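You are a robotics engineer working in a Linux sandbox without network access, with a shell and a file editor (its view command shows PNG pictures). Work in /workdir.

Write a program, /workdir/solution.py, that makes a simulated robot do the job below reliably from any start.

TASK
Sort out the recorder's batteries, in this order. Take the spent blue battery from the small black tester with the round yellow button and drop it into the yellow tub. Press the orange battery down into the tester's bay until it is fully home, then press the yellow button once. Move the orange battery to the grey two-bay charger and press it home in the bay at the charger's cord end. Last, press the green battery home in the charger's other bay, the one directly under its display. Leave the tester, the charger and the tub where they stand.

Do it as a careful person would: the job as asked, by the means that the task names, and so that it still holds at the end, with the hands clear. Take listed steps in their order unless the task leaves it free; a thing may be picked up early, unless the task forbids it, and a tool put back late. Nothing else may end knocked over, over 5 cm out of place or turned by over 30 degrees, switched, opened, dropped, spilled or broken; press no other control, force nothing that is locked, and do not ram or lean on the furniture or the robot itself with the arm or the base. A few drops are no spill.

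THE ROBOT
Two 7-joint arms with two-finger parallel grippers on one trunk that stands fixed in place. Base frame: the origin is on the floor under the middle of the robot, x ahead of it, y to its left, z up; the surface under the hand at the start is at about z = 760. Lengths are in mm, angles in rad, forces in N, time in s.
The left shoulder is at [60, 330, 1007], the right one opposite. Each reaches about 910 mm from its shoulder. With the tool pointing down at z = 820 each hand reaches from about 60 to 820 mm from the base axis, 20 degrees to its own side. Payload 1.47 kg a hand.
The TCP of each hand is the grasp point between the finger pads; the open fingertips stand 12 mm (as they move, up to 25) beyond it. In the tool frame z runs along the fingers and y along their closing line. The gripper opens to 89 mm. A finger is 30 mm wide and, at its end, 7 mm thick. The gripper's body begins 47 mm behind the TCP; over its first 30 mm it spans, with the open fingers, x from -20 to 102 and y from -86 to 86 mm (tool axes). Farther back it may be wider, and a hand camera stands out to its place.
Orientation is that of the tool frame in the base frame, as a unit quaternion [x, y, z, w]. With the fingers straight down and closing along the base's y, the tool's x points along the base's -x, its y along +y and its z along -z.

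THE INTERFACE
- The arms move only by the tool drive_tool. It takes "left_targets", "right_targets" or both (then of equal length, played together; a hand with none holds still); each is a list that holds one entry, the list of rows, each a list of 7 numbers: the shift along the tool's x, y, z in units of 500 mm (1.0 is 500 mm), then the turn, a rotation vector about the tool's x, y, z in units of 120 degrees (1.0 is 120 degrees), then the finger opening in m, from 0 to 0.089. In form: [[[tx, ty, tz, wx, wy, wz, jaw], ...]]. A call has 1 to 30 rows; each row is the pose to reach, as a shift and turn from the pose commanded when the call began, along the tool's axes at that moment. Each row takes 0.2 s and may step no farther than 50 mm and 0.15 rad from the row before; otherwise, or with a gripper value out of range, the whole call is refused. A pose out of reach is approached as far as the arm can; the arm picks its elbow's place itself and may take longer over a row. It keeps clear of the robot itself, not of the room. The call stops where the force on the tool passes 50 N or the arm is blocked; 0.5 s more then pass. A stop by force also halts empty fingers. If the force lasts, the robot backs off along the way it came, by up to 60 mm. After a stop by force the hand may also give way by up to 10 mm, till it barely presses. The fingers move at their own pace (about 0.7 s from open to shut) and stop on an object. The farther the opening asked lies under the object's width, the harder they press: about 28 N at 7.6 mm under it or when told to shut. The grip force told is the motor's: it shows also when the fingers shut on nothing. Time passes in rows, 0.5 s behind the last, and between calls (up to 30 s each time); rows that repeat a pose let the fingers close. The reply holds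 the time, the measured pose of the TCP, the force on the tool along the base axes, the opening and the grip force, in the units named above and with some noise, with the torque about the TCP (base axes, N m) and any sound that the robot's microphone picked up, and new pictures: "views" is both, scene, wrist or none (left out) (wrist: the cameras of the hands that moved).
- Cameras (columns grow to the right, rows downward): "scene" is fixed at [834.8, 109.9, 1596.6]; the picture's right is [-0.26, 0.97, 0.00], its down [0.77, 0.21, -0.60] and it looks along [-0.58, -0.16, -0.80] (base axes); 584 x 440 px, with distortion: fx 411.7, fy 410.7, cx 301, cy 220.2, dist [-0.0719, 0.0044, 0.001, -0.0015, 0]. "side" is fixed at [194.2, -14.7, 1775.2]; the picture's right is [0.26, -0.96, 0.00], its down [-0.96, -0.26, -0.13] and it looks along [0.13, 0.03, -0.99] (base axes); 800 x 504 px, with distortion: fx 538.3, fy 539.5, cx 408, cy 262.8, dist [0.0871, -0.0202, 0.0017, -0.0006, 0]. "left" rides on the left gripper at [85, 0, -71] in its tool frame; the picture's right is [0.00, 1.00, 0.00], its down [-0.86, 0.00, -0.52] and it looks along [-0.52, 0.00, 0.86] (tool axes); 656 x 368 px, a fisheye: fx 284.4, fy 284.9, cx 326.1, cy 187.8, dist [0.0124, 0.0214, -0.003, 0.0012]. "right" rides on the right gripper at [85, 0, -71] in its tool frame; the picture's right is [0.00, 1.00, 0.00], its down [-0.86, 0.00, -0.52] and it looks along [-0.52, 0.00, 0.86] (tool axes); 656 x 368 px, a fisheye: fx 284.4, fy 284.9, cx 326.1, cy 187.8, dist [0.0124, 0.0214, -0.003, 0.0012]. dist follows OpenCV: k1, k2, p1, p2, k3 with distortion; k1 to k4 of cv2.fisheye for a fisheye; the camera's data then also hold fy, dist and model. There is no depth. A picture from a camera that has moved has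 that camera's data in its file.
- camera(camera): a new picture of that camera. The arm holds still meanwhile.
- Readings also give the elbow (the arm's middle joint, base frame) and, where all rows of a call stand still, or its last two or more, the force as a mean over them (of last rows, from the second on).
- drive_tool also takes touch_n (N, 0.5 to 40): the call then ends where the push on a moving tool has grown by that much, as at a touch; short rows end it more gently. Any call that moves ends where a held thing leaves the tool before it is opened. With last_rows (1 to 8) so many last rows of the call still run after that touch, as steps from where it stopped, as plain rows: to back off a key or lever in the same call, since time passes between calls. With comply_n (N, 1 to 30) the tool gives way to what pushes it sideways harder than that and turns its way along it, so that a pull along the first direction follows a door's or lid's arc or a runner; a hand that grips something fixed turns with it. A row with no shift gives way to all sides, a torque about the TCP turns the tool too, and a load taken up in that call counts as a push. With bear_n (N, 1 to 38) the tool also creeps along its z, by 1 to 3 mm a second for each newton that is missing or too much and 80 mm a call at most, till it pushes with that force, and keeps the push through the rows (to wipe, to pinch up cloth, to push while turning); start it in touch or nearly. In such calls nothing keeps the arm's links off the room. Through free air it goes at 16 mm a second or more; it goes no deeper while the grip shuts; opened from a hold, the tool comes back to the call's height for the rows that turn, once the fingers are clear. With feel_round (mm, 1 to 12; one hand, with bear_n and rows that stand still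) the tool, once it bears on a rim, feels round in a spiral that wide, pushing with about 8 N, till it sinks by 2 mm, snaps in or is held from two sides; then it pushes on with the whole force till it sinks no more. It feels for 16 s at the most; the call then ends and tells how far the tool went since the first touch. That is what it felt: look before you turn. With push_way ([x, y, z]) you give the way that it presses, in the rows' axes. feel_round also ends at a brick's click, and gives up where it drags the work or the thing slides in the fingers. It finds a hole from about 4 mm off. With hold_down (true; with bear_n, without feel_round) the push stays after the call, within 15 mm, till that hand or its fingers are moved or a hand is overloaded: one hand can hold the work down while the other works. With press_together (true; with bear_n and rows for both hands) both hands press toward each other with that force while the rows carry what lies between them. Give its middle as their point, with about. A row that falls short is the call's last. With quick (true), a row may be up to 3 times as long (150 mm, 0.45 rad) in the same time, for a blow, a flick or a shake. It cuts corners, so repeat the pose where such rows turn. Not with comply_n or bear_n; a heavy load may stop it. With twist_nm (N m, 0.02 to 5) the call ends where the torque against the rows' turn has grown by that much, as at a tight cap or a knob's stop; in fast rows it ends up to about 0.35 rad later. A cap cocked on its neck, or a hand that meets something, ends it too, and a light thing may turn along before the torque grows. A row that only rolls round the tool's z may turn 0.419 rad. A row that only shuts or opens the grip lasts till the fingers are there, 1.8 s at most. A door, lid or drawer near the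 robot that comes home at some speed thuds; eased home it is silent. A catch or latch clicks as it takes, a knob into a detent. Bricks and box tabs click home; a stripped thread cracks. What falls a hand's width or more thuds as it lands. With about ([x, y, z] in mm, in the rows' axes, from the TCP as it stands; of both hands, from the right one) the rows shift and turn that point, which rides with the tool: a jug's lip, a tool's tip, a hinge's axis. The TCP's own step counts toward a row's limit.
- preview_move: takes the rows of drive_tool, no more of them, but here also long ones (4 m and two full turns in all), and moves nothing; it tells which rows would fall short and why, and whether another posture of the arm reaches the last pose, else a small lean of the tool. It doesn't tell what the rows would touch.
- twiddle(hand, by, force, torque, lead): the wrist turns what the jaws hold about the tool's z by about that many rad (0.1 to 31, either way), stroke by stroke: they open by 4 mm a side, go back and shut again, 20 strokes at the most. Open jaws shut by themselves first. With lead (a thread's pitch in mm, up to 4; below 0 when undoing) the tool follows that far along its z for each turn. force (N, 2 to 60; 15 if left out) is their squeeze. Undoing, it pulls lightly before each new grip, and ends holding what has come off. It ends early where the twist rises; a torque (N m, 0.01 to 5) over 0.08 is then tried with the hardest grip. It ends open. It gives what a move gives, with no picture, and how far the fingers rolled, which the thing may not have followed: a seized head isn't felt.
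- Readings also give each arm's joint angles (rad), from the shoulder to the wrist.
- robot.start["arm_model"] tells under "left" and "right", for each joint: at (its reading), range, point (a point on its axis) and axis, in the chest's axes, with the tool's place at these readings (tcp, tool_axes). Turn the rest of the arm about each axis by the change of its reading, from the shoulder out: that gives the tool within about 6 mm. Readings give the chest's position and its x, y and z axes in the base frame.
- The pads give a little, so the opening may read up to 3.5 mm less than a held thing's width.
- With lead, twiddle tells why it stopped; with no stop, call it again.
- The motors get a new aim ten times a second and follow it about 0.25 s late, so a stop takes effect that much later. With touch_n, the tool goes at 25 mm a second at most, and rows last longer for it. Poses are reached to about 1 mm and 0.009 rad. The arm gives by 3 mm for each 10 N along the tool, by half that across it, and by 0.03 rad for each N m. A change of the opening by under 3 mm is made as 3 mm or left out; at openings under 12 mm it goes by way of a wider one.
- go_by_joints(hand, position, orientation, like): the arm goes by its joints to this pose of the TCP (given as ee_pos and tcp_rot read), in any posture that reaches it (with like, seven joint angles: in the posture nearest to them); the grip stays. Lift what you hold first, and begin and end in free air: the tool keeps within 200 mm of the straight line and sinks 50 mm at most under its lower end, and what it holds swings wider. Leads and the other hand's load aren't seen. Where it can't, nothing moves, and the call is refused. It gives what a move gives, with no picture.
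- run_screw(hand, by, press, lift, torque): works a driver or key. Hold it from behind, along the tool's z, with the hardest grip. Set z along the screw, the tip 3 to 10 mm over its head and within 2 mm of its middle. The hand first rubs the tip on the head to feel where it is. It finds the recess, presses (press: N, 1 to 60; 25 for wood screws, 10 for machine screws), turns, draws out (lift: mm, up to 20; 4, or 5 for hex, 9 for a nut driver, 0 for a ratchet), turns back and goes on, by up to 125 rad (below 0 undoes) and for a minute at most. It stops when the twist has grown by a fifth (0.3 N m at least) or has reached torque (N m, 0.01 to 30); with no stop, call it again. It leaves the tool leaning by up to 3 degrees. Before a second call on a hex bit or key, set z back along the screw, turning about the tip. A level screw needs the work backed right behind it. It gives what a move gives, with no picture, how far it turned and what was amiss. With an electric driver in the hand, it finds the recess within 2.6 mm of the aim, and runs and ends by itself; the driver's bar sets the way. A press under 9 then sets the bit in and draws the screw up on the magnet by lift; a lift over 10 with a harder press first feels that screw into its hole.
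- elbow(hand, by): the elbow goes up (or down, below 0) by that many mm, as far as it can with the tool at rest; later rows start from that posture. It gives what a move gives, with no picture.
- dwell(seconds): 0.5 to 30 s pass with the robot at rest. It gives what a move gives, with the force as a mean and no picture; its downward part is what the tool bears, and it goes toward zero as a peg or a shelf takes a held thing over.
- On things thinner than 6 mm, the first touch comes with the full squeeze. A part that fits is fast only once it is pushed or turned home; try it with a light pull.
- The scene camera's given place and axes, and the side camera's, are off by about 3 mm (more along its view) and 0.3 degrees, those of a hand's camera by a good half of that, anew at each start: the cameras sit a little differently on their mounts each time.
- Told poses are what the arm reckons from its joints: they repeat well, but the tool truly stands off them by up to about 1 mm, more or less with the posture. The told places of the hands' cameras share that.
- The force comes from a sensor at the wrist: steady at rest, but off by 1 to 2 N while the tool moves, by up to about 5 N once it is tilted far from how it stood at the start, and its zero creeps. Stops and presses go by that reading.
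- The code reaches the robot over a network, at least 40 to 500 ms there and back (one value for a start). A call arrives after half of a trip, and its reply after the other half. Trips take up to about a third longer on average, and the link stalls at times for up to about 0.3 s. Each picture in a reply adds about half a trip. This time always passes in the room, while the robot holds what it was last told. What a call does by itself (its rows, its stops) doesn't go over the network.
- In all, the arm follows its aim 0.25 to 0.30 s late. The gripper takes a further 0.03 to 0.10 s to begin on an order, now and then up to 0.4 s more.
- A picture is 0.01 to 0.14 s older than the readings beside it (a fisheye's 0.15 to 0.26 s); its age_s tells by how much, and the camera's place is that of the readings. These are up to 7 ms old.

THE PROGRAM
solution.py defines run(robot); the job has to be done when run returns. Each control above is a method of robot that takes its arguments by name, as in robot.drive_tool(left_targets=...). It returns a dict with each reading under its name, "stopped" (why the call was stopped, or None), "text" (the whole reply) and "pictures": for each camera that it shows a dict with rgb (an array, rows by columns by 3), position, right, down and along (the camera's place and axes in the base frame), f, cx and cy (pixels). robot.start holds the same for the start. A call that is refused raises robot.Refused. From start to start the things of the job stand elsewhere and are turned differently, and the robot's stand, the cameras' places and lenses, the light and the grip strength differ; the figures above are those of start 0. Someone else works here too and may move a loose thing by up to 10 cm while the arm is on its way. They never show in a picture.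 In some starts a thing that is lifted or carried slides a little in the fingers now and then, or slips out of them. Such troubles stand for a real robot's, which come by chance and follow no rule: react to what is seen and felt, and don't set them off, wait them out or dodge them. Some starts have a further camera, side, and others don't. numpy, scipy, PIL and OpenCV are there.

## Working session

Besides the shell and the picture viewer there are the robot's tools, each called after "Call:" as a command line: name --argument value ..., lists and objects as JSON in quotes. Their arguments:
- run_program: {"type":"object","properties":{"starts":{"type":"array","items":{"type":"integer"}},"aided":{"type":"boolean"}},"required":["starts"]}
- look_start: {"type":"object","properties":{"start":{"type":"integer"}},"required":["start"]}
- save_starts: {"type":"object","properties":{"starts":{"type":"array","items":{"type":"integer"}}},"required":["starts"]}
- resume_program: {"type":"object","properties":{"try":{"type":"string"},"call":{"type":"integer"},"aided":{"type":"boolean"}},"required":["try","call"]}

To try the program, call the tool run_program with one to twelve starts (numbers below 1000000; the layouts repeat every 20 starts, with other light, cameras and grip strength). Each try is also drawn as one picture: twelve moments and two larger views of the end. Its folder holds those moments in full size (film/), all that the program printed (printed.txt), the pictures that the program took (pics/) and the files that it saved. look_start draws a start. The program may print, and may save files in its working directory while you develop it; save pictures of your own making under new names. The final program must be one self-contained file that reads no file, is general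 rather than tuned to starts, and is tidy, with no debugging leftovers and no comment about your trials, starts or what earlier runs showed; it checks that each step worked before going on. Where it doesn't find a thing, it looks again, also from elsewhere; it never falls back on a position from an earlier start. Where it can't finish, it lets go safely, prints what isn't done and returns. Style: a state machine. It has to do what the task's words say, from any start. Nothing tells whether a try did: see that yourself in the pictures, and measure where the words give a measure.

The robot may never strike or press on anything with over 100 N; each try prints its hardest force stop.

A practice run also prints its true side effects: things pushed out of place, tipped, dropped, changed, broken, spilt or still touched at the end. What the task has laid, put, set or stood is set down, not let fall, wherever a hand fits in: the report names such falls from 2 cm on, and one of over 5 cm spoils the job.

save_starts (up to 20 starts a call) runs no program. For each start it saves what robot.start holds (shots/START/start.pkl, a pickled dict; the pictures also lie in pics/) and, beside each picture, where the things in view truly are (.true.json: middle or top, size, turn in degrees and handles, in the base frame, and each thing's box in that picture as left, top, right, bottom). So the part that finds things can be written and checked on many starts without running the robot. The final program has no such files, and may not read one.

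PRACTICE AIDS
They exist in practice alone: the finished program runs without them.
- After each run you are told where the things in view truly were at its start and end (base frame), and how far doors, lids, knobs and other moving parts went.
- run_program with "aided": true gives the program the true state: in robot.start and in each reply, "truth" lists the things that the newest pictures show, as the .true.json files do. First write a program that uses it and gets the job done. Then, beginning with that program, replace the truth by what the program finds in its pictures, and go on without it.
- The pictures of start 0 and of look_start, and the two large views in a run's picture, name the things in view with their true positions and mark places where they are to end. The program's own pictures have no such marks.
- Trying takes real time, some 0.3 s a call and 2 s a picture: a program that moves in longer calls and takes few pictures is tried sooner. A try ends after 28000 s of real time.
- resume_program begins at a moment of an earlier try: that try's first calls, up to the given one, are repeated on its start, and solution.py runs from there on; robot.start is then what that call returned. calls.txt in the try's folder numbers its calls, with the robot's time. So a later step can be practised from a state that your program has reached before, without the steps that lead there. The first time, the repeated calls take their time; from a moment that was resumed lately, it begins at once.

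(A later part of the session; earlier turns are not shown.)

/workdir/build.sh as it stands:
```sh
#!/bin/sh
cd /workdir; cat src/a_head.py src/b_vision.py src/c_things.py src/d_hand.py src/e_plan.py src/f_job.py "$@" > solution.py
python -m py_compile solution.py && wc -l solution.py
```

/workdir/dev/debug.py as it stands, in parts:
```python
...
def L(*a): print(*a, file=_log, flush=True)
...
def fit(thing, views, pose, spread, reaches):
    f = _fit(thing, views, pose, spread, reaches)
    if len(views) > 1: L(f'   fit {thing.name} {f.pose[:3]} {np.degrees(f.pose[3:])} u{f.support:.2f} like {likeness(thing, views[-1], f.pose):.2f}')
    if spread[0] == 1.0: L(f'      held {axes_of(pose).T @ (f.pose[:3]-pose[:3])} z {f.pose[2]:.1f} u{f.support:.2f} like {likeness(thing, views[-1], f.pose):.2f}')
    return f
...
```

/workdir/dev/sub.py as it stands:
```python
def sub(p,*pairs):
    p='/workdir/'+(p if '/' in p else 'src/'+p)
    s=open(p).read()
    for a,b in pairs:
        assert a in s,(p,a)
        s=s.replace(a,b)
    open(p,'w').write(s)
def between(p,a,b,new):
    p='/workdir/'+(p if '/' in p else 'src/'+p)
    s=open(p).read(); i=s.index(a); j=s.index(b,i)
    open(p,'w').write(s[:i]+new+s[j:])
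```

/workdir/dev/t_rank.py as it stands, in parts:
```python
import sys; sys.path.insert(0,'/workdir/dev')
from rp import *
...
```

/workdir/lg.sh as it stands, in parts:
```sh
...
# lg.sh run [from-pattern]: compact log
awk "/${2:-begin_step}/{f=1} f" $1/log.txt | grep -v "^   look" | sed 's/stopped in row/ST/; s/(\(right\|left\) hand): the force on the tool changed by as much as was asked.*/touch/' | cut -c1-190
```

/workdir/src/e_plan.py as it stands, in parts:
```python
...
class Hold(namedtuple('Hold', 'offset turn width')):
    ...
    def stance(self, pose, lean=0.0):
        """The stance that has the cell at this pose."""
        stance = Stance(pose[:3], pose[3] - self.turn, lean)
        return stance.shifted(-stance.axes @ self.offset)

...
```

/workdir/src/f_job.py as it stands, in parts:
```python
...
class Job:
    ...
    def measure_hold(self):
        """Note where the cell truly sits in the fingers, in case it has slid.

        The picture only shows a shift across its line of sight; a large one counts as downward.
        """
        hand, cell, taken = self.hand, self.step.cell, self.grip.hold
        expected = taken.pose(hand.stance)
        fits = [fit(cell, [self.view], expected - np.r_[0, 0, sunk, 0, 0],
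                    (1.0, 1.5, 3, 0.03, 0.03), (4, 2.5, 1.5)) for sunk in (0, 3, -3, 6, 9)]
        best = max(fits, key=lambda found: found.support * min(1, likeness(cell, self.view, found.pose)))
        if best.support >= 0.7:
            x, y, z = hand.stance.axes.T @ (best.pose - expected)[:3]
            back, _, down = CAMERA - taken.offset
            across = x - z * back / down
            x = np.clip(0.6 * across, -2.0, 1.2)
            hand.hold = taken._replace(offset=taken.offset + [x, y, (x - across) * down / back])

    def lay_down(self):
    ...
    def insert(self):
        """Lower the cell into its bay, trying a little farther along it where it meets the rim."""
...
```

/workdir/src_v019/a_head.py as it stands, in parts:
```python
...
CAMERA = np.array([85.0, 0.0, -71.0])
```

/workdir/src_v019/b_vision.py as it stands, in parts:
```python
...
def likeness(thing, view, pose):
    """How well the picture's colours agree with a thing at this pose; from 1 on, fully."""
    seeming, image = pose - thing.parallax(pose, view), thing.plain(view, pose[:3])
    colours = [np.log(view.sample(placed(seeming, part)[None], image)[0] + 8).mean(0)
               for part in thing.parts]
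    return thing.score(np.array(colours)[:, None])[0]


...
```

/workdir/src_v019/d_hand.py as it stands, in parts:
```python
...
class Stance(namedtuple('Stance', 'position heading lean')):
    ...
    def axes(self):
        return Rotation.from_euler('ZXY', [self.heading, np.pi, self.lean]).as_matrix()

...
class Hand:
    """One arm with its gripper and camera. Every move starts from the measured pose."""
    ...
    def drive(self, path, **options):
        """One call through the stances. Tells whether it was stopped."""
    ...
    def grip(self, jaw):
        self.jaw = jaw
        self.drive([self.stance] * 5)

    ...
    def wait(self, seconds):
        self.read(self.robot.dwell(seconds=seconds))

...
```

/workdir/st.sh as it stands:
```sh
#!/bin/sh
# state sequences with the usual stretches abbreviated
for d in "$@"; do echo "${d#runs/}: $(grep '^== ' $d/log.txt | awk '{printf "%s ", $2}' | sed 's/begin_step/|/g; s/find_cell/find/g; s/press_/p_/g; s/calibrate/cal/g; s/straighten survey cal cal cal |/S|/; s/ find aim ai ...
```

```bash
cd /workdir && cat > /tmp/e2.py <<'EOF'
import sys; sys.path.insert(0,'/workdir/dev')
from sub import *
sub('f_job.py',
("""        fits = [fit(cell, [self.view], expected - np.r_[0, 0, sunk, 0, 0],
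                    (1.0, 1.5, 3, 0.03, 0.03), (4, 2.5, 1.5)) for sunk in (0, 3, -3, 6, 9)]
        best = max(fits, key=lambda found: found.support * min(1, likeness(cell, self.view, found.pose)))
        if best.support >= 0.7:
            x, y, z = hand.stance.axes.T @ (best.pose - expected)[:3]
            back, _, down = CAMERA - taken.offset
            across = x - z * back / down
            x = np.clip(0.6 * across, -2.0, 1.2)
            hand.hold = taken._replace(offset=taken.offset + [x, y, (x - across) * down / back])
""", """        slope = (CAMERA - taken.offset)[0] / (CAMERA - taken.offset)[2]
        best = 0.55
        for sunk in (0, 3, -3, 6, 9):
            found = fit(cell, [self.view], expected - np.r_[0, 0, sunk, 0, 0],
                        (1.0, 1.5, 3, 0.03, 0.03), (4, 2.5, 1.5))
            x, y, z = hand.stance.axes.T @ (found.pose - expected)[:3]
            across = x - z * slope
            merit = found.support * min(1, likeness(cell, self.view, found.pose)) - 0.03 * abs(across)
            if merit > best:
                best, x = merit, np.clip(0.6 * across, -2.0, 1.2)
                hand.hold = taken._replace(offset=taken.offset + [x, y, (x - across) / slope])
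"""))
EOF
python /tmp/e2.py; cat > dev/faults.py <<'EOF'


# ---- development only: injected slips, no side camera
_run0 = run
_F = {}
def run(robot):
    rng = np.random.default_rng(int(abs(robot.start['pictures']['scene']['position'][0]) * 1000) + 1)
    _F.update(rng=rng, left=3)
    if rng.random() < 0.6:
        robot.start['pictures'].pop('side', None); L('FAULT no side camera')
    _run0(robot)
_follow = Hand.follow
def _ff(self, path):
    rng = _F['rng']
    if self.hold and _F['left'] and len(path) >= 2 and rng.random() < (0.45 if len(path) > 5 else 0.12):
        _F['left'] -= 1
        k = rng.integers(1, len(path) + 1)
        part = path[max(0, k - 5):k]
        if k > 5: _follow(self, path[:k - 5])
        hold, self.hold, self.jaw = self.hold, None, self.width + 8
        self.drive(part)
        L(f'FAULT slip at {self.position}')
        self.grip(0)
        self.hold = hold
        self.wait(0.5)
        path = path[k:]
        if not path: return
    _follow(self, path)
Hand.follow = _ff
EOF
./build.sh dev/debug.py dev/faults.py
```

```text
1427 solution.py
```

Call:
run_program --starts '[48,49,50,51,52,53,54,55]'

```text
start 48: the program ran to its end; ended at 417 s after 220 calls; force stops 0; side effects: none; picture: runs/021_start48/film.png
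truly, at the start (base frame, mm): alkaline battery middle [519.0, -90.0, 779.0], turned 90.0 degrees; used battery tub middle [338.0, -71.0, 803.0], turned -107.0 degrees; rechargeable battery middle [448.0, -60.0, 767.0], turned 149.0 degrees; tester bay top [519.0, -90.0, 771.0], turned 90.0 degrees; test key middle [549.0, -69.0, 781.0], slid to -0.0 (shut 0.0, open 1.0); rear charger bay top [437.0, 48.0, 777.0], turned 94.0 degrees; rechargeable battery middle [576.0, 122.0, 767.0], turned -25.0 degrees; front charger bay top [459.0, 50.0, 777.0], turned 94.0 degrees; headphones middle [371.0, -250.0, 800.0], turned 90.0 degrees; battery charger plug middle [287.0, 112.0, 828.0], turned 90.0 degrees; card backup drive plug middle [287.0, 208.0, 828.0], turned 90.0 degrees; battery charger cord middle [344.0, 81.0, 768.0]; battery charger middle [465.0, 50.0, 773.0], turned 94.0 degrees; battery tester middle [540.0, -90.0, 770.0], turned 90.0 degrees; card backup drive cord middle [350.0, 232.0, 768.0]; copy key middle [504.0, 248.0, 792.0], slid to -0.0 (shut 0.0, open 1.0)
truly, at the end (base frame, mm): alkaline battery middle [337.0, -74.0, 771.0], turned 130.0 degrees; used battery tub middle [338.0, -71.0, 803.0], turned -107.0 degrees; rechargeable battery middle [439.0, 47.0, 785.0], turned 94.0 degrees; tester bay top [519.0, -90.0, 771.0], turned 91.0 degrees; test key middle [548.0, -68.0, 781.0], slid to -0.0 (shut 0.0, open 1.0); rear charger bay top [438.0, 47.0, 777.0], turned 94.0 degrees; rechargeable battery middle [460.0, 49.0, 785.0], turned 94.0 degrees; front charger bay top [460.0, 49.0, 777.0], turned 94.0 degrees; card backup drive plug middle [287.0, 208.0, 828.0], turned 90.0 degrees; headphones middle [371.0, -250.0, 800.0], turned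 90.0 degrees; card backup drive cord middle [350.0, 232.0, 768.0]; headphone cable middle [379.0, -469.0, 762.0]; copy key middle [504.0, 248.0, 792.0], slid to -0.0 (shut 0.0, open 1.0); card backup drive middle [480.0, 250.0, 776.0], turned 85.0 degrees; battery charger plug middle [287.0, 112.0, 828.0], turned 90.0 degrees; headphone plug middle [496.0, -540.0, 764.0], turned 90.0 degrees
truly, parts that move: test key slides from 0 (shut) to 1 (open) mm: -0 at the start, -0 to -0 on the way, -0 at the end; copy key slides from 0 (shut) to 1 (open) mm: -0 at the start, -0 to -0 on the way, -0 at the end
INSERT: the battery slipped out of the fingers
INSERT: the battery slipped out of the fingers
GRASP: the battery slipped out of the fingers
The job is done.

start 49: the program ran to its end; ended at 503 s after 306 calls; force stops 0; side effects: none; picture: runs/021_start49/film.png
truly, at the start (base frame, mm): alkaline battery middle [519.0, -90.0, 779.0], turned 90.0 degrees; used battery tub middle [295.0, -24.0, 803.0], turned -62.0 degrees; rechargeable battery middle [424.0, -41.0, 767.0], turned 72.0 degrees; tester bay top [519.0, -90.0, 771.0], turned 90.0 degrees; test key middle [549.0, -69.0, 781.0], slid to -0.0 (shut 0.0, open 1.0); rear charger bay top [437.0, 48.0, 777.0], turned 94.0 degrees; rechargeable battery middle [609.0, 95.0, 767.0], turned -83.0 degrees; front charger bay top [459.0, 50.0, 777.0], turned 94.0 degrees; battery charger plug middle [287.0, 112.0, 828.0], turned 90.0 degrees; card backup drive plug middle [287.0, 208.0, 828.0], turned 90.0 degrees; headphones middle [371.0, -250.0, 800.0], turned 90.0 degrees; battery charger cord middle [344.0, 81.0, 768.0]; card backup drive cord middle [350.0, 232.0, 768.0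]; copy key middle [504.0, 248.0, 792.0], slid to -0.0 (shut 0.0, open 1.0); battery charger middle [465.0, 50.0, 773.0], turned 94.0 degrees; card backup drive middle [480.0, 250.0, 776.0], turned 85.0 degrees
truly, at the end (base frame, mm): alkaline battery middle [298.0, -29.0, 771.0], turned 133.0 degrees; used battery tub middle [295.0, -24.0, 803.0], turned -62.0 degrees; rechargeable battery middle [438.0, 47.0, 785.0], turned 94.0 degrees; tester bay top [519.0, -90.0, 771.0], turned 90.0 degrees; test key middle [549.0, -69.0, 781.0], slid to -0.0 (shut 0.0, open 1.0); rear charger bay top [438.0, 47.0, 777.0], turned 94.0 degrees; rechargeable battery middle [459.0, 48.0, 785.0], turned 94.0 degrees; front charger bay top [460.0, 49.0, 777.0], turned 94.0 degrees; card backup drive plug middle [287.0, 208.0, 828.0], turned 90.0 degrees; headphones middle [371.0, -250.0, 800.0], turned 90.0 degrees; card backup drive cord middle [350.0, 232.0, 768.0]; headphone cable middle [379.0, -470.0, 762.0]; copy key middle [504.0, 248.0, 792.0], slid to -0.0 (shut 0.0, open 1.0); battery charger plug middle [287.0, 112.0, 828.0], turned 90.0 degrees; card backup drive middle [480.0, 250.0, 776.0], turned 85.0 degrees; headphone plug middle [496.0, -540.0, 764.0], turned 90.0 degrees
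truly, parts that move: test key slides from 0 (shut) to 1 (open) mm: -0 at the start, -0 to -0 on the way, -0 at the end; copy key slides from 0 (shut) to 1 (open) mm: -0 at the start, -0 to -0 on the way, -0 at the end
DROP: the battery slipped out of the fingers
GRASP: something is in the way of the fingers
GRASP: something is in the way of the fingers
GRASP: something is in the way of the fingers
GRASP: something is in the way of the fingers
GRASP: something is in the way of the fingers
INSERT: the battery slipped out of the fingers
The job is done.

start 50: the program ran to its end; ended at 411 s after 228 calls; force stops 0; side effects: none; picture: runs/021_start50/film.png
truly, at the start (base frame, mm): alkaline battery middle [519.0, -140.0, 779.0], turned 90.0 degrees; used battery tub middle [313.0, -121.0, 803.0], turned -65.0 degrees; rechargeable battery middle [432.0, -81.0, 767.0], turned 42.0 degrees; tester bay top [519.0, -140.0, 771.0], turned 90.0 degrees; test key middle [549.0, -119.0, 781.0], slid to -0.0 (shut 0.0, open 1.0); rear charger bay top [437.0, -2.0, 777.0], turned 94.0 degrees; rechargeable battery middle [492.0, 115.0, 767.0], turned 171.0 degrees; front charger bay top [459.0, 0.0, 777.0], turned 94.0 degrees; battery charger plug middle [287.0, 62.0, 828.0], turned 90.0 degrees; card backup drive plug middle [287.0, 158.0, 828.0], turned 90.0 degrees; headphones middle [371.0, -300.0, 800.0], turned 90.0 degrees; battery charger cord middle [344.0, 31.0, 768.0]; card backup drive cord middle [350.0, 182.0, 768.0]; copy key middle [504.0, 198.0, 792.0], slid to -0.0 (shut 0.0, open 1.0); battery charger middle [465.0, 0.0, 773.0], turned 94.0 degrees; card backup drive middle [480.0, 200.0, 776.0], turned 85.0 degrees
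truly, at the end (base frame, mm): alkaline battery middle [303.0, -112.0, 771.0], turned 130.0 degrees; used battery tub middle [313.0, -121.0, 803.0], turned -65.0 degrees; rechargeable battery middle [438.0, -3.0, 785.0], turned 94.0 degrees; tester bay top [519.0, -138.0, 771.0], turned 90.0 degrees; test key middle [549.0, -117.0, 781.0], slid to -0.0 (shut 0.0, open 1.0); rear charger bay top [438.0, -2.0, 777.0], turned 94.0 degrees; rechargeable battery middle [460.0, 0.0, 785.0], turned 94.0 degrees; front charger bay top [460.0, -1.0, 777.0], turned 94.0 degrees; headphones middle [371.0, -300.0, 800.0], turned 90.0 degrees; card backup drive plug middle [287.0, 158.0, 828.0], turned 90.0 degrees; card backup drive cord middle [350.0, 182.0, 768.0]; headphone cable middle [379.0, -519.0, 762.0]; copy key middle [504.0, 198.0, 792.0], slid to -0.0 (shut 0.0, open 1.0); card backup drive middle [480.0, 200.0, 776.0], turned 85.0 degrees; battery charger plug middle [287.0, 62.0, 828.0], turned 90.0 degrees; headphone plug middle [496.0, -590.0, 764.0], turned 90.0 degrees
truly, parts that move: test key slides from 0 (shut) to 1 (open) mm: -0 at the start, -0 to -0 on the way, -0 at the end; copy key slides from 0 (shut) to 1 (open) mm: -0 at the start, -0 to -0 on the way, -0 at the end
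INSERT: the battery slipped out of the fingers
INSERT: the battery slipped out of the fingers
GRASP: the battery slipped out of the fingers
The job is done.

start 51: the program ran to its end; ended at 402 s after 216 calls; force stops 0; side effects: none; picture: runs/021_start51/film.png
truly, at the start (base frame, mm): alkaline battery middle [519.0, -140.0, 779.0], turned 90.0 degrees; used battery tub middle [287.0, -161.0, 803.0], turned 91.0 degrees; rechargeable battery middle [394.0, -139.0, 767.0], turned 102.0 degrees; tester bay top [519.0, -140.0, 771.0], turned 90.0 degrees; test key middle [549.0, -119.0, 781.0], slid to -0.0 (shut 0.0, open 1.0); rear charger bay top [437.0, -2.0, 777.0], turned 94.0 degrees; rechargeable battery middle [548.0, 120.0, 767.0], turned 21.0 degrees; front charger bay top [459.0, 0.0, 777.0], turned 94.0 degrees; battery charger plug middle [287.0, 62.0, 828.0], turned 90.0 degrees; card backup drive plug middle [287.0, 158.0, 828.0], turned 90.0 degrees; battery charger cord middle [344.0, 31.0, 768.0]; card backup drive cord middle [350.0, 182.0, 768.0]; copy key middle [504.0, 198.0, 792.0], slid to -0.0 (shut 0.0, open 1.0); card backup drive middle [480.0, 200.0, 776.0], turned 85.0 degrees; battery charger middle [465.0, 0.0, 773.0], turned 94.0 degrees; headphones middle [371.0, -300.0, 800.0], turned 90.0 degrees
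truly, at the end (base frame, mm): alkaline battery middle [290.0, -165.0, 771.0], turned 129.0 degrees; used battery tub middle [287.0, -161.0, 803.0], turned 91.0 degrees; rechargeable battery middle [438.0, -2.0, 785.0], turned 94.0 degrees; tester bay top [519.0, -141.0, 771.0], turned 89.0 degrees; test key middle [549.0, -120.0, 781.0], slid to -0.0 (shut 0.0, open 1.0); rear charger bay top [438.0, -2.0, 777.0], turned 94.0 degrees; rechargeable battery middle [459.0, 0.0, 785.0], turned 94.0 degrees; front charger bay top [460.0, 0.0, 777.0], turned 94.0 degrees; headphones middle [371.0, -300.0, 800.0], turned 90.0 degrees; card backup drive plug middle [287.0, 158.0, 828.0], turned 90.0 degrees; card backup drive cord middle [350.0, 182.0, 768.0]; headphone cable middle [379.0, -520.0, 762.0]; copy key middle [504.0, 198.0, 792.0], slid to -0.0 (shut 0.0, open 1.0); card backup drive middle [480.0, 200.0, 776.0], turned 85.0 degrees; battery charger plug middle [287.0, 62.0, 828.0], turned 90.0 degrees; headphone plug middle [496.0, -590.0, 764.0], turned 90.0 degrees
truly, parts that move: test key slides from 0 (shut) to 1 (open) mm: -0 at the start, -0 to -0 on the way, -0 at the end; copy key slides from 0 (shut) to 1 (open) mm: -0 at the start, -0 to -0 on the way, -0 at the end
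INSERT: the battery slipped out of the fingers
INSERT: the battery slipped out of the fingers
The job is done.

start 52: the program ran to its end; ended at 455 s after 253 calls; force stops 0; side effects: none; picture: runs/021_start52/film.png
truly, at the start (base frame, mm): alkaline battery middle [519.0, -140.0, 779.0], turned 90.0 degrees; used battery tub middle [329.0, -82.0, 803.0], turned -72.0 degrees; rechargeable battery middle [450.0, -133.0, 767.0], turned -125.0 degrees; tester bay top [519.0, -140.0, 771.0], turned 90.0 degrees; test key middle [549.0, -119.0, 781.0], slid to -0.0 (shut 0.0, open 1.0); rear charger bay top [437.0, -2.0, 777.0], turned 94.0 degrees; rechargeable battery middle [569.0, 56.0, 767.0], turned -44.0 degrees; front charger bay top [459.0, 0.0, 777.0], turned 94.0 degrees; card backup drive plug middle [287.0, 158.0, 828.0], turned 90.0 degrees; copy key middle [504.0, 198.0, 792.0], slid to -0.0 (shut 0.0, open 1.0); battery charger plug middle [287.0, 62.0, 828.0], turned 90.0 degrees; card backup drive middle [480.0, 200.0, 776.0], turned 85.0 degrees; card backup drive cord middle [350.0, 182.0, 768.0]; battery charger middle [465.0, 0.0, 773.0], turned 94.0 degrees; battery charger cord middle [344.0, 31.0, 768.0]; memory card middle [594.0, 178.0, 761.0], turned 81.0 degrees
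truly, at the end (base frame, mm): alkaline battery middle [329.0, -81.0, 771.0], turned 40.0 degrees; used battery tub middle [329.0, -82.0, 803.0], turned -72.0 degrees; rechargeable battery middle [439.0, -1.0, 785.0], turned 94.0 degrees; tester bay top [520.0, -140.0, 771.0], turned 91.0 degrees; test key middle [550.0, -118.0, 781.0], slid to -0.0 (shut 0.0, open 1.0); rear charger bay top [438.0, -1.0, 777.0], turned 94.0 degrees; rechargeable battery middle [460.0, 1.0, 785.0], turned 94.0 degrees; front charger bay top [460.0, 0.0, 777.0], turned 94.0 degrees; headphones middle [371.0, -300.0, 800.0], turned 90.0 degrees; card backup drive plug middle [287.0, 158.0, 828.0], turned 90.0 degrees; card backup drive cord middle [350.0, 182.0, 768.0]; headphone cable middle [379.0, -519.0, 762.0]; copy key middle [504.0, 198.0, 792.0], slid to -0.0 (shut 0.0, open 1.0); card backup drive middle [480.0, 200.0, 776.0], turned 85.0 degrees; battery charger plug middle [287.0, 62.0, 828.0], turned 90.0 degrees; headphone plug middle [496.0, -590.0, 764.0], turned 90.0 degrees
truly, parts that move: test key slides from 0 (shut) to 1 (open) mm: -0 at the start, -0 to -0 on the way, -0 at the end; copy key slides from 0 (shut) to 1 (open) mm: -0 at the start, -0 to -0 on the way, -0 at the end; record key slides from 0 (shut) to 1 (open) mm: -0 at the start, -0 to -0 on the way, -0 at the end
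DROP: the battery slipped out of the fingers
INSERT: the battery slipped out of the fingers
INSERT: the battery slipped out of the fingers
The job is done.

start 53: the program ran to its end; ended at 448 s after 237 calls; force stops 0; side effects: none; picture: runs/021_start53/film.png
truly, at the start (base frame, mm): alkaline battery middle [469.0, -190.0, 779.0], turned 90.0 degrees; used battery tub middle [232.0, -146.0, 803.0], turned 76.0 degrees; rechargeable battery middle [349.0, -170.0, 767.0], turned 133.0 degrees; tester bay top [469.0, -190.0, 771.0], turned 90.0 degrees; test key middle [499.0, -169.0, 781.0], slid to -0.0 (shut 0.0, open 1.0); rear charger bay top [387.0, -52.0, 777.0], turned 94.0 degrees; rechargeable battery middle [467.0, 64.0, 767.0], turned -123.0 degrees; front charger bay top [409.0, -50.0, 777.0], turned 94.0 degrees; headphones middle [321.0, -350.0, 800.0], turned 90.0 degrees; copy key middle [454.0, 148.0, 792.0], slid to -0.0 (shut 0.0, open 1.0); microphone cable middle [690.0, -532.0, 810.0]; card flap middle [735.0, -416.0, 836.0], turned to -0.0 degrees (shut 0.0, open 140.0); battery charger middle [415.0, -50.0, 773.0], turned 94.0 degrees; microphone plug middle [657.0, -562.0, 797.0], turned 150.0 degrees; battery charger plug middle [237.0, 12.0, 828.0], turned 90.0 degrees; recorder cradle middle [723.0, -432.0, 800.0], turned -169.0 degrees
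truly, at the end (base frame, mm): alkaline battery middle [231.0, -146.0, 771.0], turned 128.0 degrees; used battery tub middle [232.0, -146.0, 803.0], turned 76.0 degrees; rechargeable battery middle [389.0, -50.0, 785.0], turned 94.0 degrees; tester bay top [471.0, -186.0, 771.0], turned 91.0 degrees; test key middle [500.0, -165.0, 781.0], slid to -0.0 (shut 0.0, open 1.0); rear charger bay top [389.0, -50.0, 777.0], turned 94.0 degrees; rechargeable battery middle [412.0, -49.0, 785.0], turned 94.0 degrees; front charger bay top [411.0, -49.0, 777.0], turned 94.0 degrees; headphones middle [321.0, -350.0, 800.0], turned 90.0 degrees; card backup drive plug middle [237.0, 108.0, 828.0], turned 90.0 degrees; copy key middle [454.0, 148.0, 792.0], slid to -0.0 (shut 0.0, open 1.0); card backup drive middle [430.0, 150.0, 776.0], turned 85.0 degrees; card backup drive cord middle [300.0, 132.0, 768.0]; headphone cable middle [329.0, -569.0, 762.0]; battery tester middle [492.0, -186.0, 770.0], turned 91.0 degrees; battery tray middle [580.0, 250.0, 767.0], turned 90.0 degrees
truly, parts that move: test key slides from 0 (shut) to 1 (open) mm: -0 at the start, -0 to -0 on the way, -0 at the end; copy key slides from 0 (shut) to 1 (open) mm: -0 at the start, -0 to -0 on the way, -0 at the end; card flap turns from 0 (shut) to 140 (open) degrees: -0 at the start, -0 to -0 on the way, -0 at the end; power switch slides from 0 (shut) to 9 (open) mm: 0 at the start, 0 to 0 on the way, 0 at the end
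DROP: the battery slipped out of the fingers
SET_ASIDE: the battery slipped out of the fingers
SET_ASIDE: the battery slipped out of the fingers
The job is done.

start 54: the program ran to its end; ended at 398 s after 246 calls; force stops 0; side effects: none; picture: runs/021_start54/film.png
truly, at the start (base frame, mm): alkaline battery middle [469.0, -190.0, 779.0], turned 90.0 degrees; used battery tub middle [284.0, -160.0, 803.0], turned 5.0 degrees; rechargeable battery middle [381.0, -224.0, 767.0], turned 13.0 degrees; tester bay top [469.0, -190.0, 771.0], turned 90.0 degrees; test key middle [499.0, -169.0, 781.0], slid to -0.0 (shut 0.0, open 1.0); rear charger bay top [387.0, -52.0, 777.0], turned 94.0 degrees; rechargeable battery middle [562.0, 2.0, 767.0], turned 103.0 degrees; front charger bay top [409.0, -50.0, 777.0], turned 94.0 degrees; headphones middle [321.0, -350.0, 800.0], turned 90.0 degrees; battery charger middle [415.0, -50.0, 773.0], turned 94.0 degrees; copy key middle [454.0, 148.0, 792.0], slid to -0.0 (shut 0.0, open 1.0); battery charger plug middle [237.0, 12.0, 828.0], turned 90.0 degrees; card backup drive middle [430.0, 150.0, 776.0], turned 85.0 degrees; memory card middle [549.0, 67.0, 761.0], turned 102.0 degrees; card backup drive plug middle [237.0, 108.0, 828.0], turned 90.0 degrees; memory card middle [544.0, 128.0, 761.0], turned 81.0 degrees
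truly, at the end (base frame, mm): alkaline battery middle [232.0, -156.0, 771.0], turned 60.0 degrees; used battery tub middle [233.0, -154.0, 803.0], turned 5.0 degrees; rechargeable battery middle [388.0, -49.0, 785.0], turned 94.0 degrees; tester bay top [469.0, -187.0, 771.0], turned 90.0 degrees; test key middle [499.0, -166.0, 781.0], slid to -0.0 (shut 0.0, open 1.0); rear charger bay top [389.0, -50.0, 777.0], turned 94.0 degrees; rechargeable battery middle [411.0, -49.0, 785.0], turned 94.0 degrees; front charger bay top [411.0, -48.0, 777.0], turned 94.0 degrees; headphones middle [321.0, -350.0, 800.0], turned 90.0 degrees; card backup drive plug middle [237.0, 108.0, 828.0], turned 90.0 degrees; copy key middle [454.0, 148.0, 792.0], slid to -0.0 (shut 0.0, open 1.0); card backup drive middle [430.0, 150.0, 776.0], turned 85.0 degrees; card backup drive cord middle [300.0, 132.0, 768.0]; headphone cable middle [329.0, -569.0, 762.0]; battery tester middle [490.0, -187.0, 770.0], turned 90.0 degrees; battery tray middle [580.0, 250.0, 767.0], turned 90.0 degrees
truly, parts that move: test key slides from 0 (shut) to 1 (open) mm: -0 at the start, -0 to -0 on the way, -0 at the end; copy key slides from 0 (shut) to 1 (open) mm: -0 at the start, -0 to -0 on the way, -0 at the end; power switch slides from 0 (shut) to 9 (open) mm: 0 at the start, 0 to 0 on the way, 0 at the end
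DROP: the battery slipped out of the fingers
DROP: the battery slipped out of the fingers
DROP: the battery slipped out of the fingers
The job is done.

start 55: the program ran to its end; ended at 403 s after 229 calls; force stops 0; side effects: none; picture: runs/021_start55/film.png
truly, at the start (base frame, mm): alkaline battery middle [519.0, -140.0, 779.0], turned 90.0 degrees; used battery tub middle [279.0, -79.0, 803.0], turned -144.0 degrees; rechargeable battery middle [379.0, -71.0, 767.0], turned -65.0 degrees; tester bay top [519.0, -140.0, 771.0], turned 90.0 degrees; test key middle [549.0, -119.0, 781.0], slid to -0.0 (shut 0.0, open 1.0); rear charger bay top [437.0, -2.0, 777.0], turned 94.0 degrees; rechargeable battery middle [568.0, 60.0, 767.0], turned 7.0 degrees; front charger bay top [459.0, 0.0, 777.0], turned 94.0 degrees; battery charger plug middle [287.0, 62.0, 828.0], turned 90.0 degrees; headphones middle [371.0, -300.0, 800.0], turned 90.0 degrees; card backup drive plug middle [287.0, 158.0, 828.0], turned 90.0 degrees; battery charger cord middle [344.0, 31.0, 768.0]; battery charger middle [465.0, 0.0, 773.0], turned 94.0 degrees; card backup drive cord middle [350.0, 182.0, 768.0]; copy key middle [504.0, 198.0, 792.0], slid to -0.0 (shut 0.0, open 1.0); card backup drive middle [480.0, 200.0, 776.0], turned 85.0 degrees
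truly, at the end (base frame, mm): alkaline battery middle [280.0, -84.0, 771.0], turned 130.0 degrees; used battery tub middle [279.0, -79.0, 803.0], turned -144.0 degrees; rechargeable battery middle [438.0, -2.0, 785.0], turned 94.0 degrees; tester bay top [520.0, -140.0, 771.0], turned 90.0 degrees; test key middle [550.0, -119.0, 781.0], slid to -0.0 (shut 0.0, open 1.0); rear charger bay top [438.0, -2.0, 777.0], turned 94.0 degrees; rechargeable battery middle [460.0, -1.0, 785.0], turned 94.0 degrees; front charger bay top [460.0, -1.0, 777.0], turned 94.0 degrees; headphones middle [371.0, -300.0, 800.0], turned 90.0 degrees; card backup drive plug middle [287.0, 158.0, 828.0], turned 90.0 degrees; card backup drive cord middle [350.0, 182.0, 768.0]; headphone cable middle [379.0, -519.0, 762.0]; copy key middle [504.0, 198.0, 792.0], slid to -0.0 (shut 0.0, open 1.0); card backup drive middle [480.0, 200.0, 776.0], turned 85.0 degrees; battery charger plug middle [287.0, 62.0, 828.0], turned 90.0 degrees; headphone plug middle [496.0, -590.0, 764.0], turned 90.0 degrees
truly, parts that move: test key slides from 0 (shut) to 1 (open) mm: -0 at the start, -0 to -0 on the way, -0 at the end; copy key slides from 0 (shut) to 1 (open) mm: -0 at the start, -0 to -0 on the way, -0 at the end
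GRASP: the battery slipped out of the fingers
GRASP: the battery slipped out of the fingers
INSERT: the battery slipped out of the fingers
The job is done.
```

```bash
cd /workdir && ./st.sh runs/021_*; grep -c "no side" runs/021_*/log.txt | paste -s; awk '/FAULT slip/{f=1} f' runs/021_start49/log.txt | grep -v "look\|see tub\|see test\|see charg" | sed 's/stopped in row/ST/; s/(\(right\|left\) hand): the force on the tool changed by as much as was asked.*/touch/' | cut -c1-150 | grep -v "zmax 9\|zmax 89" | head -90
```

```text
021_start48: S|T| find aim aim grasp insert recover find aim aim grasp insert recoverI|K|I| find aim aim grasp recoverI|F  0.49 0.27 
021_start49: S| find aim aim grasp drop recover check_tub find aim aim aim grasp recover check_tub find aim aim grasp recover check_tub find aim aim grasp recover check_tub find aim aim aim aim grasp recover check_tub find aim aim grasp recover check_tubT| find aim aim grasp insert recoverI|K|I|I|F  0.39 0.18 
021_start50: S|T| find aim aim grasp insert recoverI|K| find aim aim grasp insert recover find aim aim grasp recoverI|I|F  0.43 0.53 
021_start51: S|T| find aim aim grasp insert recoverI|K|I| find aim aim grasp insert recoverI|F  0.41 0.31 
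021_start52: S| find aim aim grasp drop recover check_tubT|I|K| find aim aim grasp insert recover find aim aim aim grasp insert set_aside find aim aim grasp insert recoverI|I|F  0.36 0.32 
021_start53: S| find aim aim grasp drop recover check_tubT| find aim aim aim grasp set_aside recover find aim aim grasp set_aside recover find aim aim aim grasp insert find p_home |K|I|I|F  0.33 0.29 
021_start54: S| find aim aim grasp drop recover check_tub find aim aim grasp drop recover check_tub find aim aim grasp drop recover check_tubT| find aim aim aim grasp insert find p_home |K|I| find aim aim aim grasp insert find p_home |F  0.22 0.24 
021_start55: S|T| find aim aim grasp recover find aim aim grasp recover find aim aim grasp insert recoverI|K|I| find aim aim aim grasp insert find p_home |F  0.34 0.32 
runs/021_start48/log.txt:1	runs/021_start49/log.txt:0	runs/021_start50/log.txt:0	runs/021_start51/log.txt:0	runs/021_start52/log.txt:0	runs/021_start53/log.txt:1	runs/021_start54/log.txt:0	runs/021_start55/log.txt:0
FAULT slip at [492.1 -86.3 845.5]
   r 5 zmax 846 to [492.1 -86.3 845.5] h-3 l0.01 err [-0.4 -0.4 -0.2] w0.0 q [0.1 0.4 0.7]  
== recover t=325 right todo=4
== find_cell t=329 right todo=4
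   see orange battery 110.0 0.8s [434.4 -53.2 766. ] 75.2 s1.26 u1.00; [434.9 -53.6 768.3] 75.2 s1.26 u1.00;
== aim t=331 right todo=4
   grip cost 0.2 [434.4 -53.2 788. ] turn 90 lean 0 off [ 0.   0.  20.8] open 62 rest False direct True 0.2s
   fit orange battery [434.3 -53.4 767.2] [76.5 -2.4] u1.00 like 1.26
== aim t=336 right todo=4
   grip cost 0.0 [434.3 -53.4 788. ] turn 90 lean 0 off [ 0.   0.  20.8] open 62 rest False direct True 0.2s
== grasp t=336 right todo=4
   r 15 zmax 874 to [434.3 -53.4 788. ] h-13 l0.00 err [-0.6  0.5  0. ] w62.0 q [0.1 0.5 1.1] {'touch_n': 4.0} 
   r 5 zmax 788 to [433.7 -52.9 788. ] h-14 l-0.00 err [-0.1 -0.2  0.2] w50.5 q [0.1 0.5 1.1]  
   r 3 zmax 835 to [433.8 -53.1 835. ] h-13 l-0.00 err [-0.6 -0.3  0.6] w50.5 q [0.1 0.6 1. ]  
== insert t=347 right todo=4
   r 6 zmax 845 to [504.4 -93.1 844.5] h-1 l0.00 err [ 1.6  0.7 -0.9] w50.5 q [-0.   0.5  0.7]  
      held [-0.1  1.5 -0.8] z 821.6 u1.00 like 1.26
      held [-0.1  1.5  2.1] z 821.6 u1.00 like 1.26
      held [-0.1  1.4 -3.8] z 821.7 u1.00 like 1.26
      held [ 0.  -2.1  3.6] z 820.0 u0.55 like 0.96
      held [-0.1 -1.7  5.9] z 819.4 u0.65 like 1.13
   hold [ 0.   0.  21.1] -> [-0.4  0.1 20.8]
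   r 1 zmax 844 to [517.5 -92.9 843.5] h-1 l0.00 err [-0.4 -0.4  0.4] w50.5 q [-0.   0.5  0.7]  
   r 4 zmax 830 to [517.5 -92.9 812.7] h-1 l0.00 err [-0.1  0.1 -0.4] w50.5 q [0.  0.5 0.7] {'touch_n': 4.0} 
   r 1 zmax 812 to [517.5 -92.9 812.2] h-1 l0.00 err [-0.1  0.   0.1] w50.5 q [0.  0.5 0.7]  
   r 11 zmax 811 to [517.5 -92.9 798.7] h-1 l0.00 err [ 0.8 -0.1  5.2] w50.5 q [0.  0.5 0.7] {'touch_n': 2.5} 
INS right orang tester u -0.07 v -0.68 w 4.80 heldu 0.15 touched True
   r 5 zmax 804 to [518.3 -93.  803.9] h-1 l-0.01 err [0.  0.1 0. ] w56.4 q [0.  0.5 0.7]  
== find_cell t=361 right todo=4
   see orange battery 110.0 0.4s [518.8 -92.8 777.1] 89.7 s1.24 u1.00; [518.8 -92.8 776.1] 89.8 s1.24 u1.00;
== press_home t=364 right todo=4
   r 2 zmax 872 to [518.  -93.  839.7] h-1 l0.00 err [0.2 0.9 0.2] w0.0 q [-0.   0.5  0.7]  
   r 1 zmax 819 to [518.  -93.  818.7] h-1 l0.00 err [-0.5 -0.2  0.3] w0.0 q [0.  0.5 0.7]  
   r 27 zmax 818 to [518.  -93.  785.7] h-1 l0.00 err [ 3.6  0.6 24.2] w0.0 q [0.  0.5 0.7] {'touch_n': 18.0} ST 17 touch
== begin_step t=374 right todo=3
== press_key t=374 right todo=3
   r 2 zmax 870 to [550.1 -71.5 835. ] h-1 l0.00 err [1.3 0.4 1.2] w0.0 q [0.1 0.5 0.7]  
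   r 1 zmax 812 to [550.1 -71.5 812. ] h-1 l0.00 err [-1.6  0.6 -0.1] w0.0 q [0.  0.5 0.7]  
   r 17 zmax 813 to [550.1 -71.5 813. ] h-1 l0.00 err [ 0.4 -0.3 12.1] w0.0 q [0.  0.5 0.7] {'touch_n': 8.0, 'last_rows': 2}  heard: click, click
== begin_step t=383 right todo=2
== find_cell t=383 right todo=2
   see orange battery 110.0 0.5s [520.5 -91.5 776.9] 89.9 s1.23 u1.00; [520.5 -91.4 775. ] 90.0 s1.23 u1.00;
== aim t=387 right todo=2
   grip cost 8.9 [520.5 -91.5 803.6] turn 90 lean 0 off [ 0.   0.  25.3] open 62 rest True direct True 0.2s
   fit orange battery [520.5 -91.7 780.3] [89.8 -0.3] u0.92 like 1.28
== aim t=391 right todo=2
   grip cost 8.9 [520.5 -91.7 803.6] turn 90 lean 0 off [ 0.   0.  25.3] open 62 rest True direct True 0.2s
== grasp t=391 right todo=2
   r 5 zmax 801 to [520.4 -90.9 801.3] h-0 l0.00 err [ 0.4 -0.1  2.5] w50.5 q [-0.   0.5  0.7]  
   r 2 zmax 835 to [520.7 -91.  835. ] h-0 l0.00 err [-1.3 -0.3 -2.3] w50.5 q [-0.   0.6  0.7]  
== insert t=403 right todo=2
   r 12 zmax 851 to [429.8  47.1 851.4] h4 l0.00 err [ 0.4 -0.6  0.9] w50.5 q [0.2 0.6 0.9]  
      held [-0.2  1.6 -1. ] z 825.6 u0.90 like 1.28
      held [-0.2  1.7  2. ] z 825.6 u0.90 like 1.28
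      held [-0.2  1.6 -3.9] z 825.7 u0.90 like 1.28
      held [-0.6 -1.8  2.2] z 822.7 u0.75 like 0.47
      held [-0.5 -1.8  5.2] z 822.7 u0.75 like 0.52
   hold [ 0.   0.  25.5] -> [-0.5  0.2 25.1]
   r 1 zmax 852 to [437.1  46.8 852. ] h4 l0.00 err [-0.6  0.6 -0.2] w50.5 q [0.2 0.6 0.9]  
   r 4 zmax 839 to [437.1  46.8 823.2] h4 l0.00 err [ 0.2 -0.7  0.1] w50.5 q [0.2 0.6 1. ] {'touch_n': 4.0} 
   r 1 zmax 823 to [437.1  46.8 822.7] h4 l0.00 err [ 0.1  0.4 -0.2] w50.5 q [0.2 0.6 1. ]  
   r 11 zmax 822 to [437.1  46.8 809.2] h4 l0.00 err [ 0.1 -0.6  0.7] w50.5 q [0.3 0.6 1. ] {'touch_n': 2.5} 
INS right orang charger u -0.57 v 0.06 w 0.26 heldu 0.21 touched True
   r 5 zmax 810 to [437.2  46.2 809.9] h4 l-0.00 err [0. 0. 0.] w56.4 q [0.3 0.6 1. ]  
== find_cell t=419 right todo=2
   r 13 zmax 1050 to [ 330. -350. 1050.] h0 l0.00 err [-1.3  0.1 -0.1] w56.4 q [-0.1  0.  -0.1]  
   l 9 zmax 1033 to [387.7  87.6 905. ] h-40 l0.25 err [-1.5 -0.8 -1.6] w88.7 q [ 0.3  0.3 -0.2]  
   see orange battery 110.0 0.5s [436.8  48.2 783.4] 94.6 s1.13 u1.00; [437.6  48.3 781.2] 92.5 s1.21 u1.00;
== press_home t=426 left todo=2
   l 2 zmax 876 to [436.9  48.7 845.9] h4 l0.00 err [ 0.2 -0.4 -0.6] w0.0 q [0.2 0.4 0.8]  
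   l 1 zmax 825 to [436.9  48.7 824.9] h4 l0.00 err [-0.8  0.4  0.5] w0.0 q [0.2 0.4 0.8]  
   l 27 zmax 824 to [436.9  48.7 791.9] h4 l0.00 err [ 1.3 -0.1 23.8] w0.0 q [0.2 0.4 0.8] {'touch_n': 18.0} ST 14 touch
== begin_step t=436 left todo=1
== find_cell t=436 left todo=1
   see green battery 450 1.9s [608.7  98.  769.1] -83.7 s1.24 u1.00; [615.8  98.2 784.5] -84.0 s1.24 u1.00;
   see green battery 450 1.1s [598.6  82.1 785.1] -84.1 s1.03 u1.00; [610.8  90.4 769.2] -83.8 s1.04 u0.92;
   see green battery 450 1.7s [611.5  98.7 766.2] -82.9 s1.22 u1.00; [596.5 102.2 785.7] -83.2 s1.08 u0.83;
   see green battery 450 2.4s [605.2  98.6 768.1] -80.2 s0.88 u1.00; [598.   97.9 784.7] -80.1 s0.81 u1.00;
   see green battery 110.0 0.7s [608.7  95.6 767.1] -83.4 s1.23 u1.00; [608.7  95.6 766.9] -83.4 s1.23 u1.00;
== aim t=445 left todo=1
   grip cost 1.1 [608.7  95.6 788. ] turn 90 lean 0 off [ 0.   0.  20.8] open 62 rest False direct True 0.2s
   fit green battery [609.   95.8 769.1] [-82.7  -0.7] u1.00 like 1.20
== aim t=452 left todo=1
   grip cost 0.0 [609.   95.8 788. ] turn 90 lean 0 off [ 0.   0.  20.8] open 62 rest False direct True 0.2s
== grasp t=452 left todo=1
   l 15 zmax 875 to [609.   95.8 788. ] h-173 l0.00 err [ 0.5  0.8 -0.5] w62.0 q [-0.1  0.6 -2.3] {'touch_n': 4.0} 
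   l 5 zmax 788 to [609.5  96.6 787.5] h-172 l-0.00 err [ 0.  -0.6  0. ] w50.5 q [-0.1  0.6 -2.3]  
   l 3 zmax 835 to [609.3  96.  835. ] h-172 l-0.00 err [-0.3  0.  -0.7] w50.5 q [-0.1  0.6 -2.3]  
== insert t=464 left todo=1
   l 12 zmax 835 to [515.6  70.6 835. ] h-80 l0.00 err [-0.1  0.2  0.6] w50.5 q [ 0.1  0.4 -0.7]  
```

```bash
cd /workdir && grep -H "heard" runs/0*/log.txt | grep -i click | sed 's/.*heard/heard/' | sort | uniq -c; grep -H "click, click" runs/0*/log.txt | cut -c1-220;  grep -h "last_rows" runs/02*/log.txt | cut -c1-150; ls runs/021_start49; grep -n "last_rows\|click" runs/021_start49/calls.txt | cut -c1-300
```

```text
     39 heard: click
      8 heard: click, click
runs/016_start10/log.txt:   r 17 zmax 813 to [ 551.7 -118.1  813. ] h0 l0.00 err [ 0.2 -0.5 12.7] w0.0 q7 0.4 {'touch_n': 8.0, 'last_rows': 2}  heard: click, click
runs/016_start8/log.txt:   r 17 zmax 813 to [548.1 -70.4 813. ] h0 l0.00 err [-0.8 -1.  11.3] w0.0 q7 0.7 {'touch_n': 8.0, 'last_rows': 2}  heard: click, click
runs/017_start11/log.txt:   r 18 zmax 813 to [ 550.4 -119.3  813. ] h0 l0.00 err [-0.7 -0.1 11.8] w0.0 q7 0.4 {'touch_n': 8.0, 'last_rows': 2}  heard: click, click
runs/018_start16/log.txt:   r 17 zmax 813 to [ 599.4 -117.7  813. ] h-0 l0.00 err [ 0.1 -0.6 10.7] w0.0 q [-0.3  0.8  0.8] {'touch_n': 8.0, 'last_rows': 2}  heard: click, click
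runs/019_start33/log.txt:   r 17 zmax 813 to [ 499.9 -167.8  813. ] h-0 l0.00 err [-0.3  0.  13. ] w0.0 q [ 0.4 -0.   0.4] {'touch_n': 8.0, 'last_rows': 2}  heard: click, click
runs/020_start45/log.txt:   r 17 zmax 813 to [ 549.6 -117.3  813. ] h-0 l0.00 err [ 0.5  0.1 12.5] w0.0 q [-0.6  1.2  1. ] {'touch_n': 8.0, 'last_rows': 2}  heard: click, click
runs/021_start49/log.txt:   r 17 zmax 813 to [550.1 -71.5 813. ] h-1 l0.00 err [ 0.4 -0.3 12.1] w0.0 q [0.  0.5 0.7] {'touch_n': 8.0, 'last_rows': 2}  heard: click, click
runs/021_start50/log.txt:   r 17 zmax 813 to [ 549.4 -118.2  813. ] h-0 l0.00 err [ 0.3 -1.  12.7] w0.0 q [-0.4  0.9  0.8] {'touch_n': 8.0, 'last_rows': 2}  heard: click, click
   r 17 zmax 813 to [ 498.8 -169.6  813. ] h-1 l0.00 err [-0.3 -0.4 13.7] w0.0 q [-0.7  1.   0.7] {'touch_n': 8.0, 'last_rows': 2}  heard: click
   r 17 zmax 813 to [ 499.4 -167.7  813. ] h-0 l0.00 err [-0.4 -0.4 12.9] w0.0 q [-0.1  0.5  0.5] {'touch_n': 8.0, 'last_rows': 2}  heard: click
   r 17 zmax 813 to [548.1 -68.1 813. ] h1 l0.00 err [ 0.1 -0.4 12. ] w0.0 q [-0.   0.6  0.7] {'touch_n': 8.0, 'last_rows': 2}  heard: click
   r 17 zmax 813 to [ 549.1 -167.7  813. ] h0 l0.00 err [-0.1 -0.5 12.3] w0.0 q [-0.5  0.9  0.7] {'touch_n': 8.0, 'last_rows': 2}  heard: click
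   r 17 zmax 813 to [ 498.4 -169.3  813. ] h0 l0.00 err [ 0.4 -0.6 11.9] w0.0 q [-0.6  1.   0.7] {'touch_n': 8.0, 'last_rows': 2}  heard: click
   r 17 zmax 813 to [ 596.2 -119.2  813. ] h0 l0.00 err [-0.4  0.  12.2] w0.0 q [-2.   2.2 -0.1] {'touch_n': 8.0, 'last_rows': 2}  heard: click
   r 17 zmax 813 to [ 499.9 -119.2  813. ] h1 l0.00 err [ 0.1  0.1 12.3] w0.0 q [-0.6  1.1  0.9] {'touch_n': 8.0, 'last_rows': 2}  heard: click
   r 17 zmax 813 to [ 549.6 -117.3  813. ] h-0 l0.00 err [ 0.5  0.1 12.5] w0.0 q [-0.6  1.2  1. ] {'touch_n': 8.0, 'last_rows': 2}  heard: click, clic
   r 17 zmax 813 to [ 548.9 -166.1  813. ] h-0 l0.00 err [-0.7  0.1 11.9] w0.0 q [-0.5  0.9  0.7] {'touch_n': 8.0, 'last_rows': 2}  heard: click
   r 17 zmax 813 to [599.9 -70.7 813. ] h0 l0.00 err [-0.2 -0.9 12.5] w0.0 q [-0.2  0.8  0.8] {'touch_n': 8.0, 'last_rows': 2}  heard: click
   r 17 zmax 813 to [548.7 -67.5 813. ] h0 l0.00 err [-0.1 -0.3 12.2] w0.0 q [-0.1  0.6  0.8] {'touch_n': 8.0, 'last_rows': 2}  heard: click
   r 17 zmax 813 to [550.1 -71.5 813. ] h-1 l0.00 err [ 0.4 -0.3 12.1] w0.0 q [0.  0.5 0.7] {'touch_n': 8.0, 'last_rows': 2}  heard: click, click
   r 17 zmax 813 to [ 549.4 -118.2  813. ] h-0 l0.00 err [ 0.3 -1.  12.7] w0.0 q [-0.4  0.9  0.8] {'touch_n': 8.0, 'last_rows': 2}  heard: click, clic
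   r 17 zmax 813 to [ 548.8 -120.6  813. ] h-0 l0.00 err [ 0.1  0.5 11.6] w0.0 q [-0.4  0.9  0.8] {'touch_n': 8.0, 'last_rows': 2}  heard: click
   r 17 zmax 813 to [ 549.2 -115.5  813. ] h0 l0.00 err [-0.1 -0.1 12.3] w0.0 q [0.3 0.1 0.4] {'touch_n': 8.0, 'last_rows': 2}  heard: click
   r 17 zmax 813 to [ 499.2 -166.7  813. ] h1 l0.00 err [-0.  -0.3 12.1] w0.0 q [-0.2  0.6  0.5] {'touch_n': 8.0, 'last_rows': 2}  heard: click
   r 17 zmax 813 to [ 498.4 -166.3  813. ] h0 l0.00 err [-0.8 -0.4 12. ] w0.0 q [-0.1  0.4  0.5] {'touch_n': 8.0, 'last_rows': 2}  heard: click
   r 17 zmax 813 to [ 550.6 -118.1  813. ] h-0 l0.00 err [-0.   0.3 12.7] w0.0 q [-1.9  2.2  0. ] {'touch_n': 8.0, 'last_rows': 2}  heard: click
calls.txt
film
film.png
log.txt
pics
printed.txt
solution.py
```

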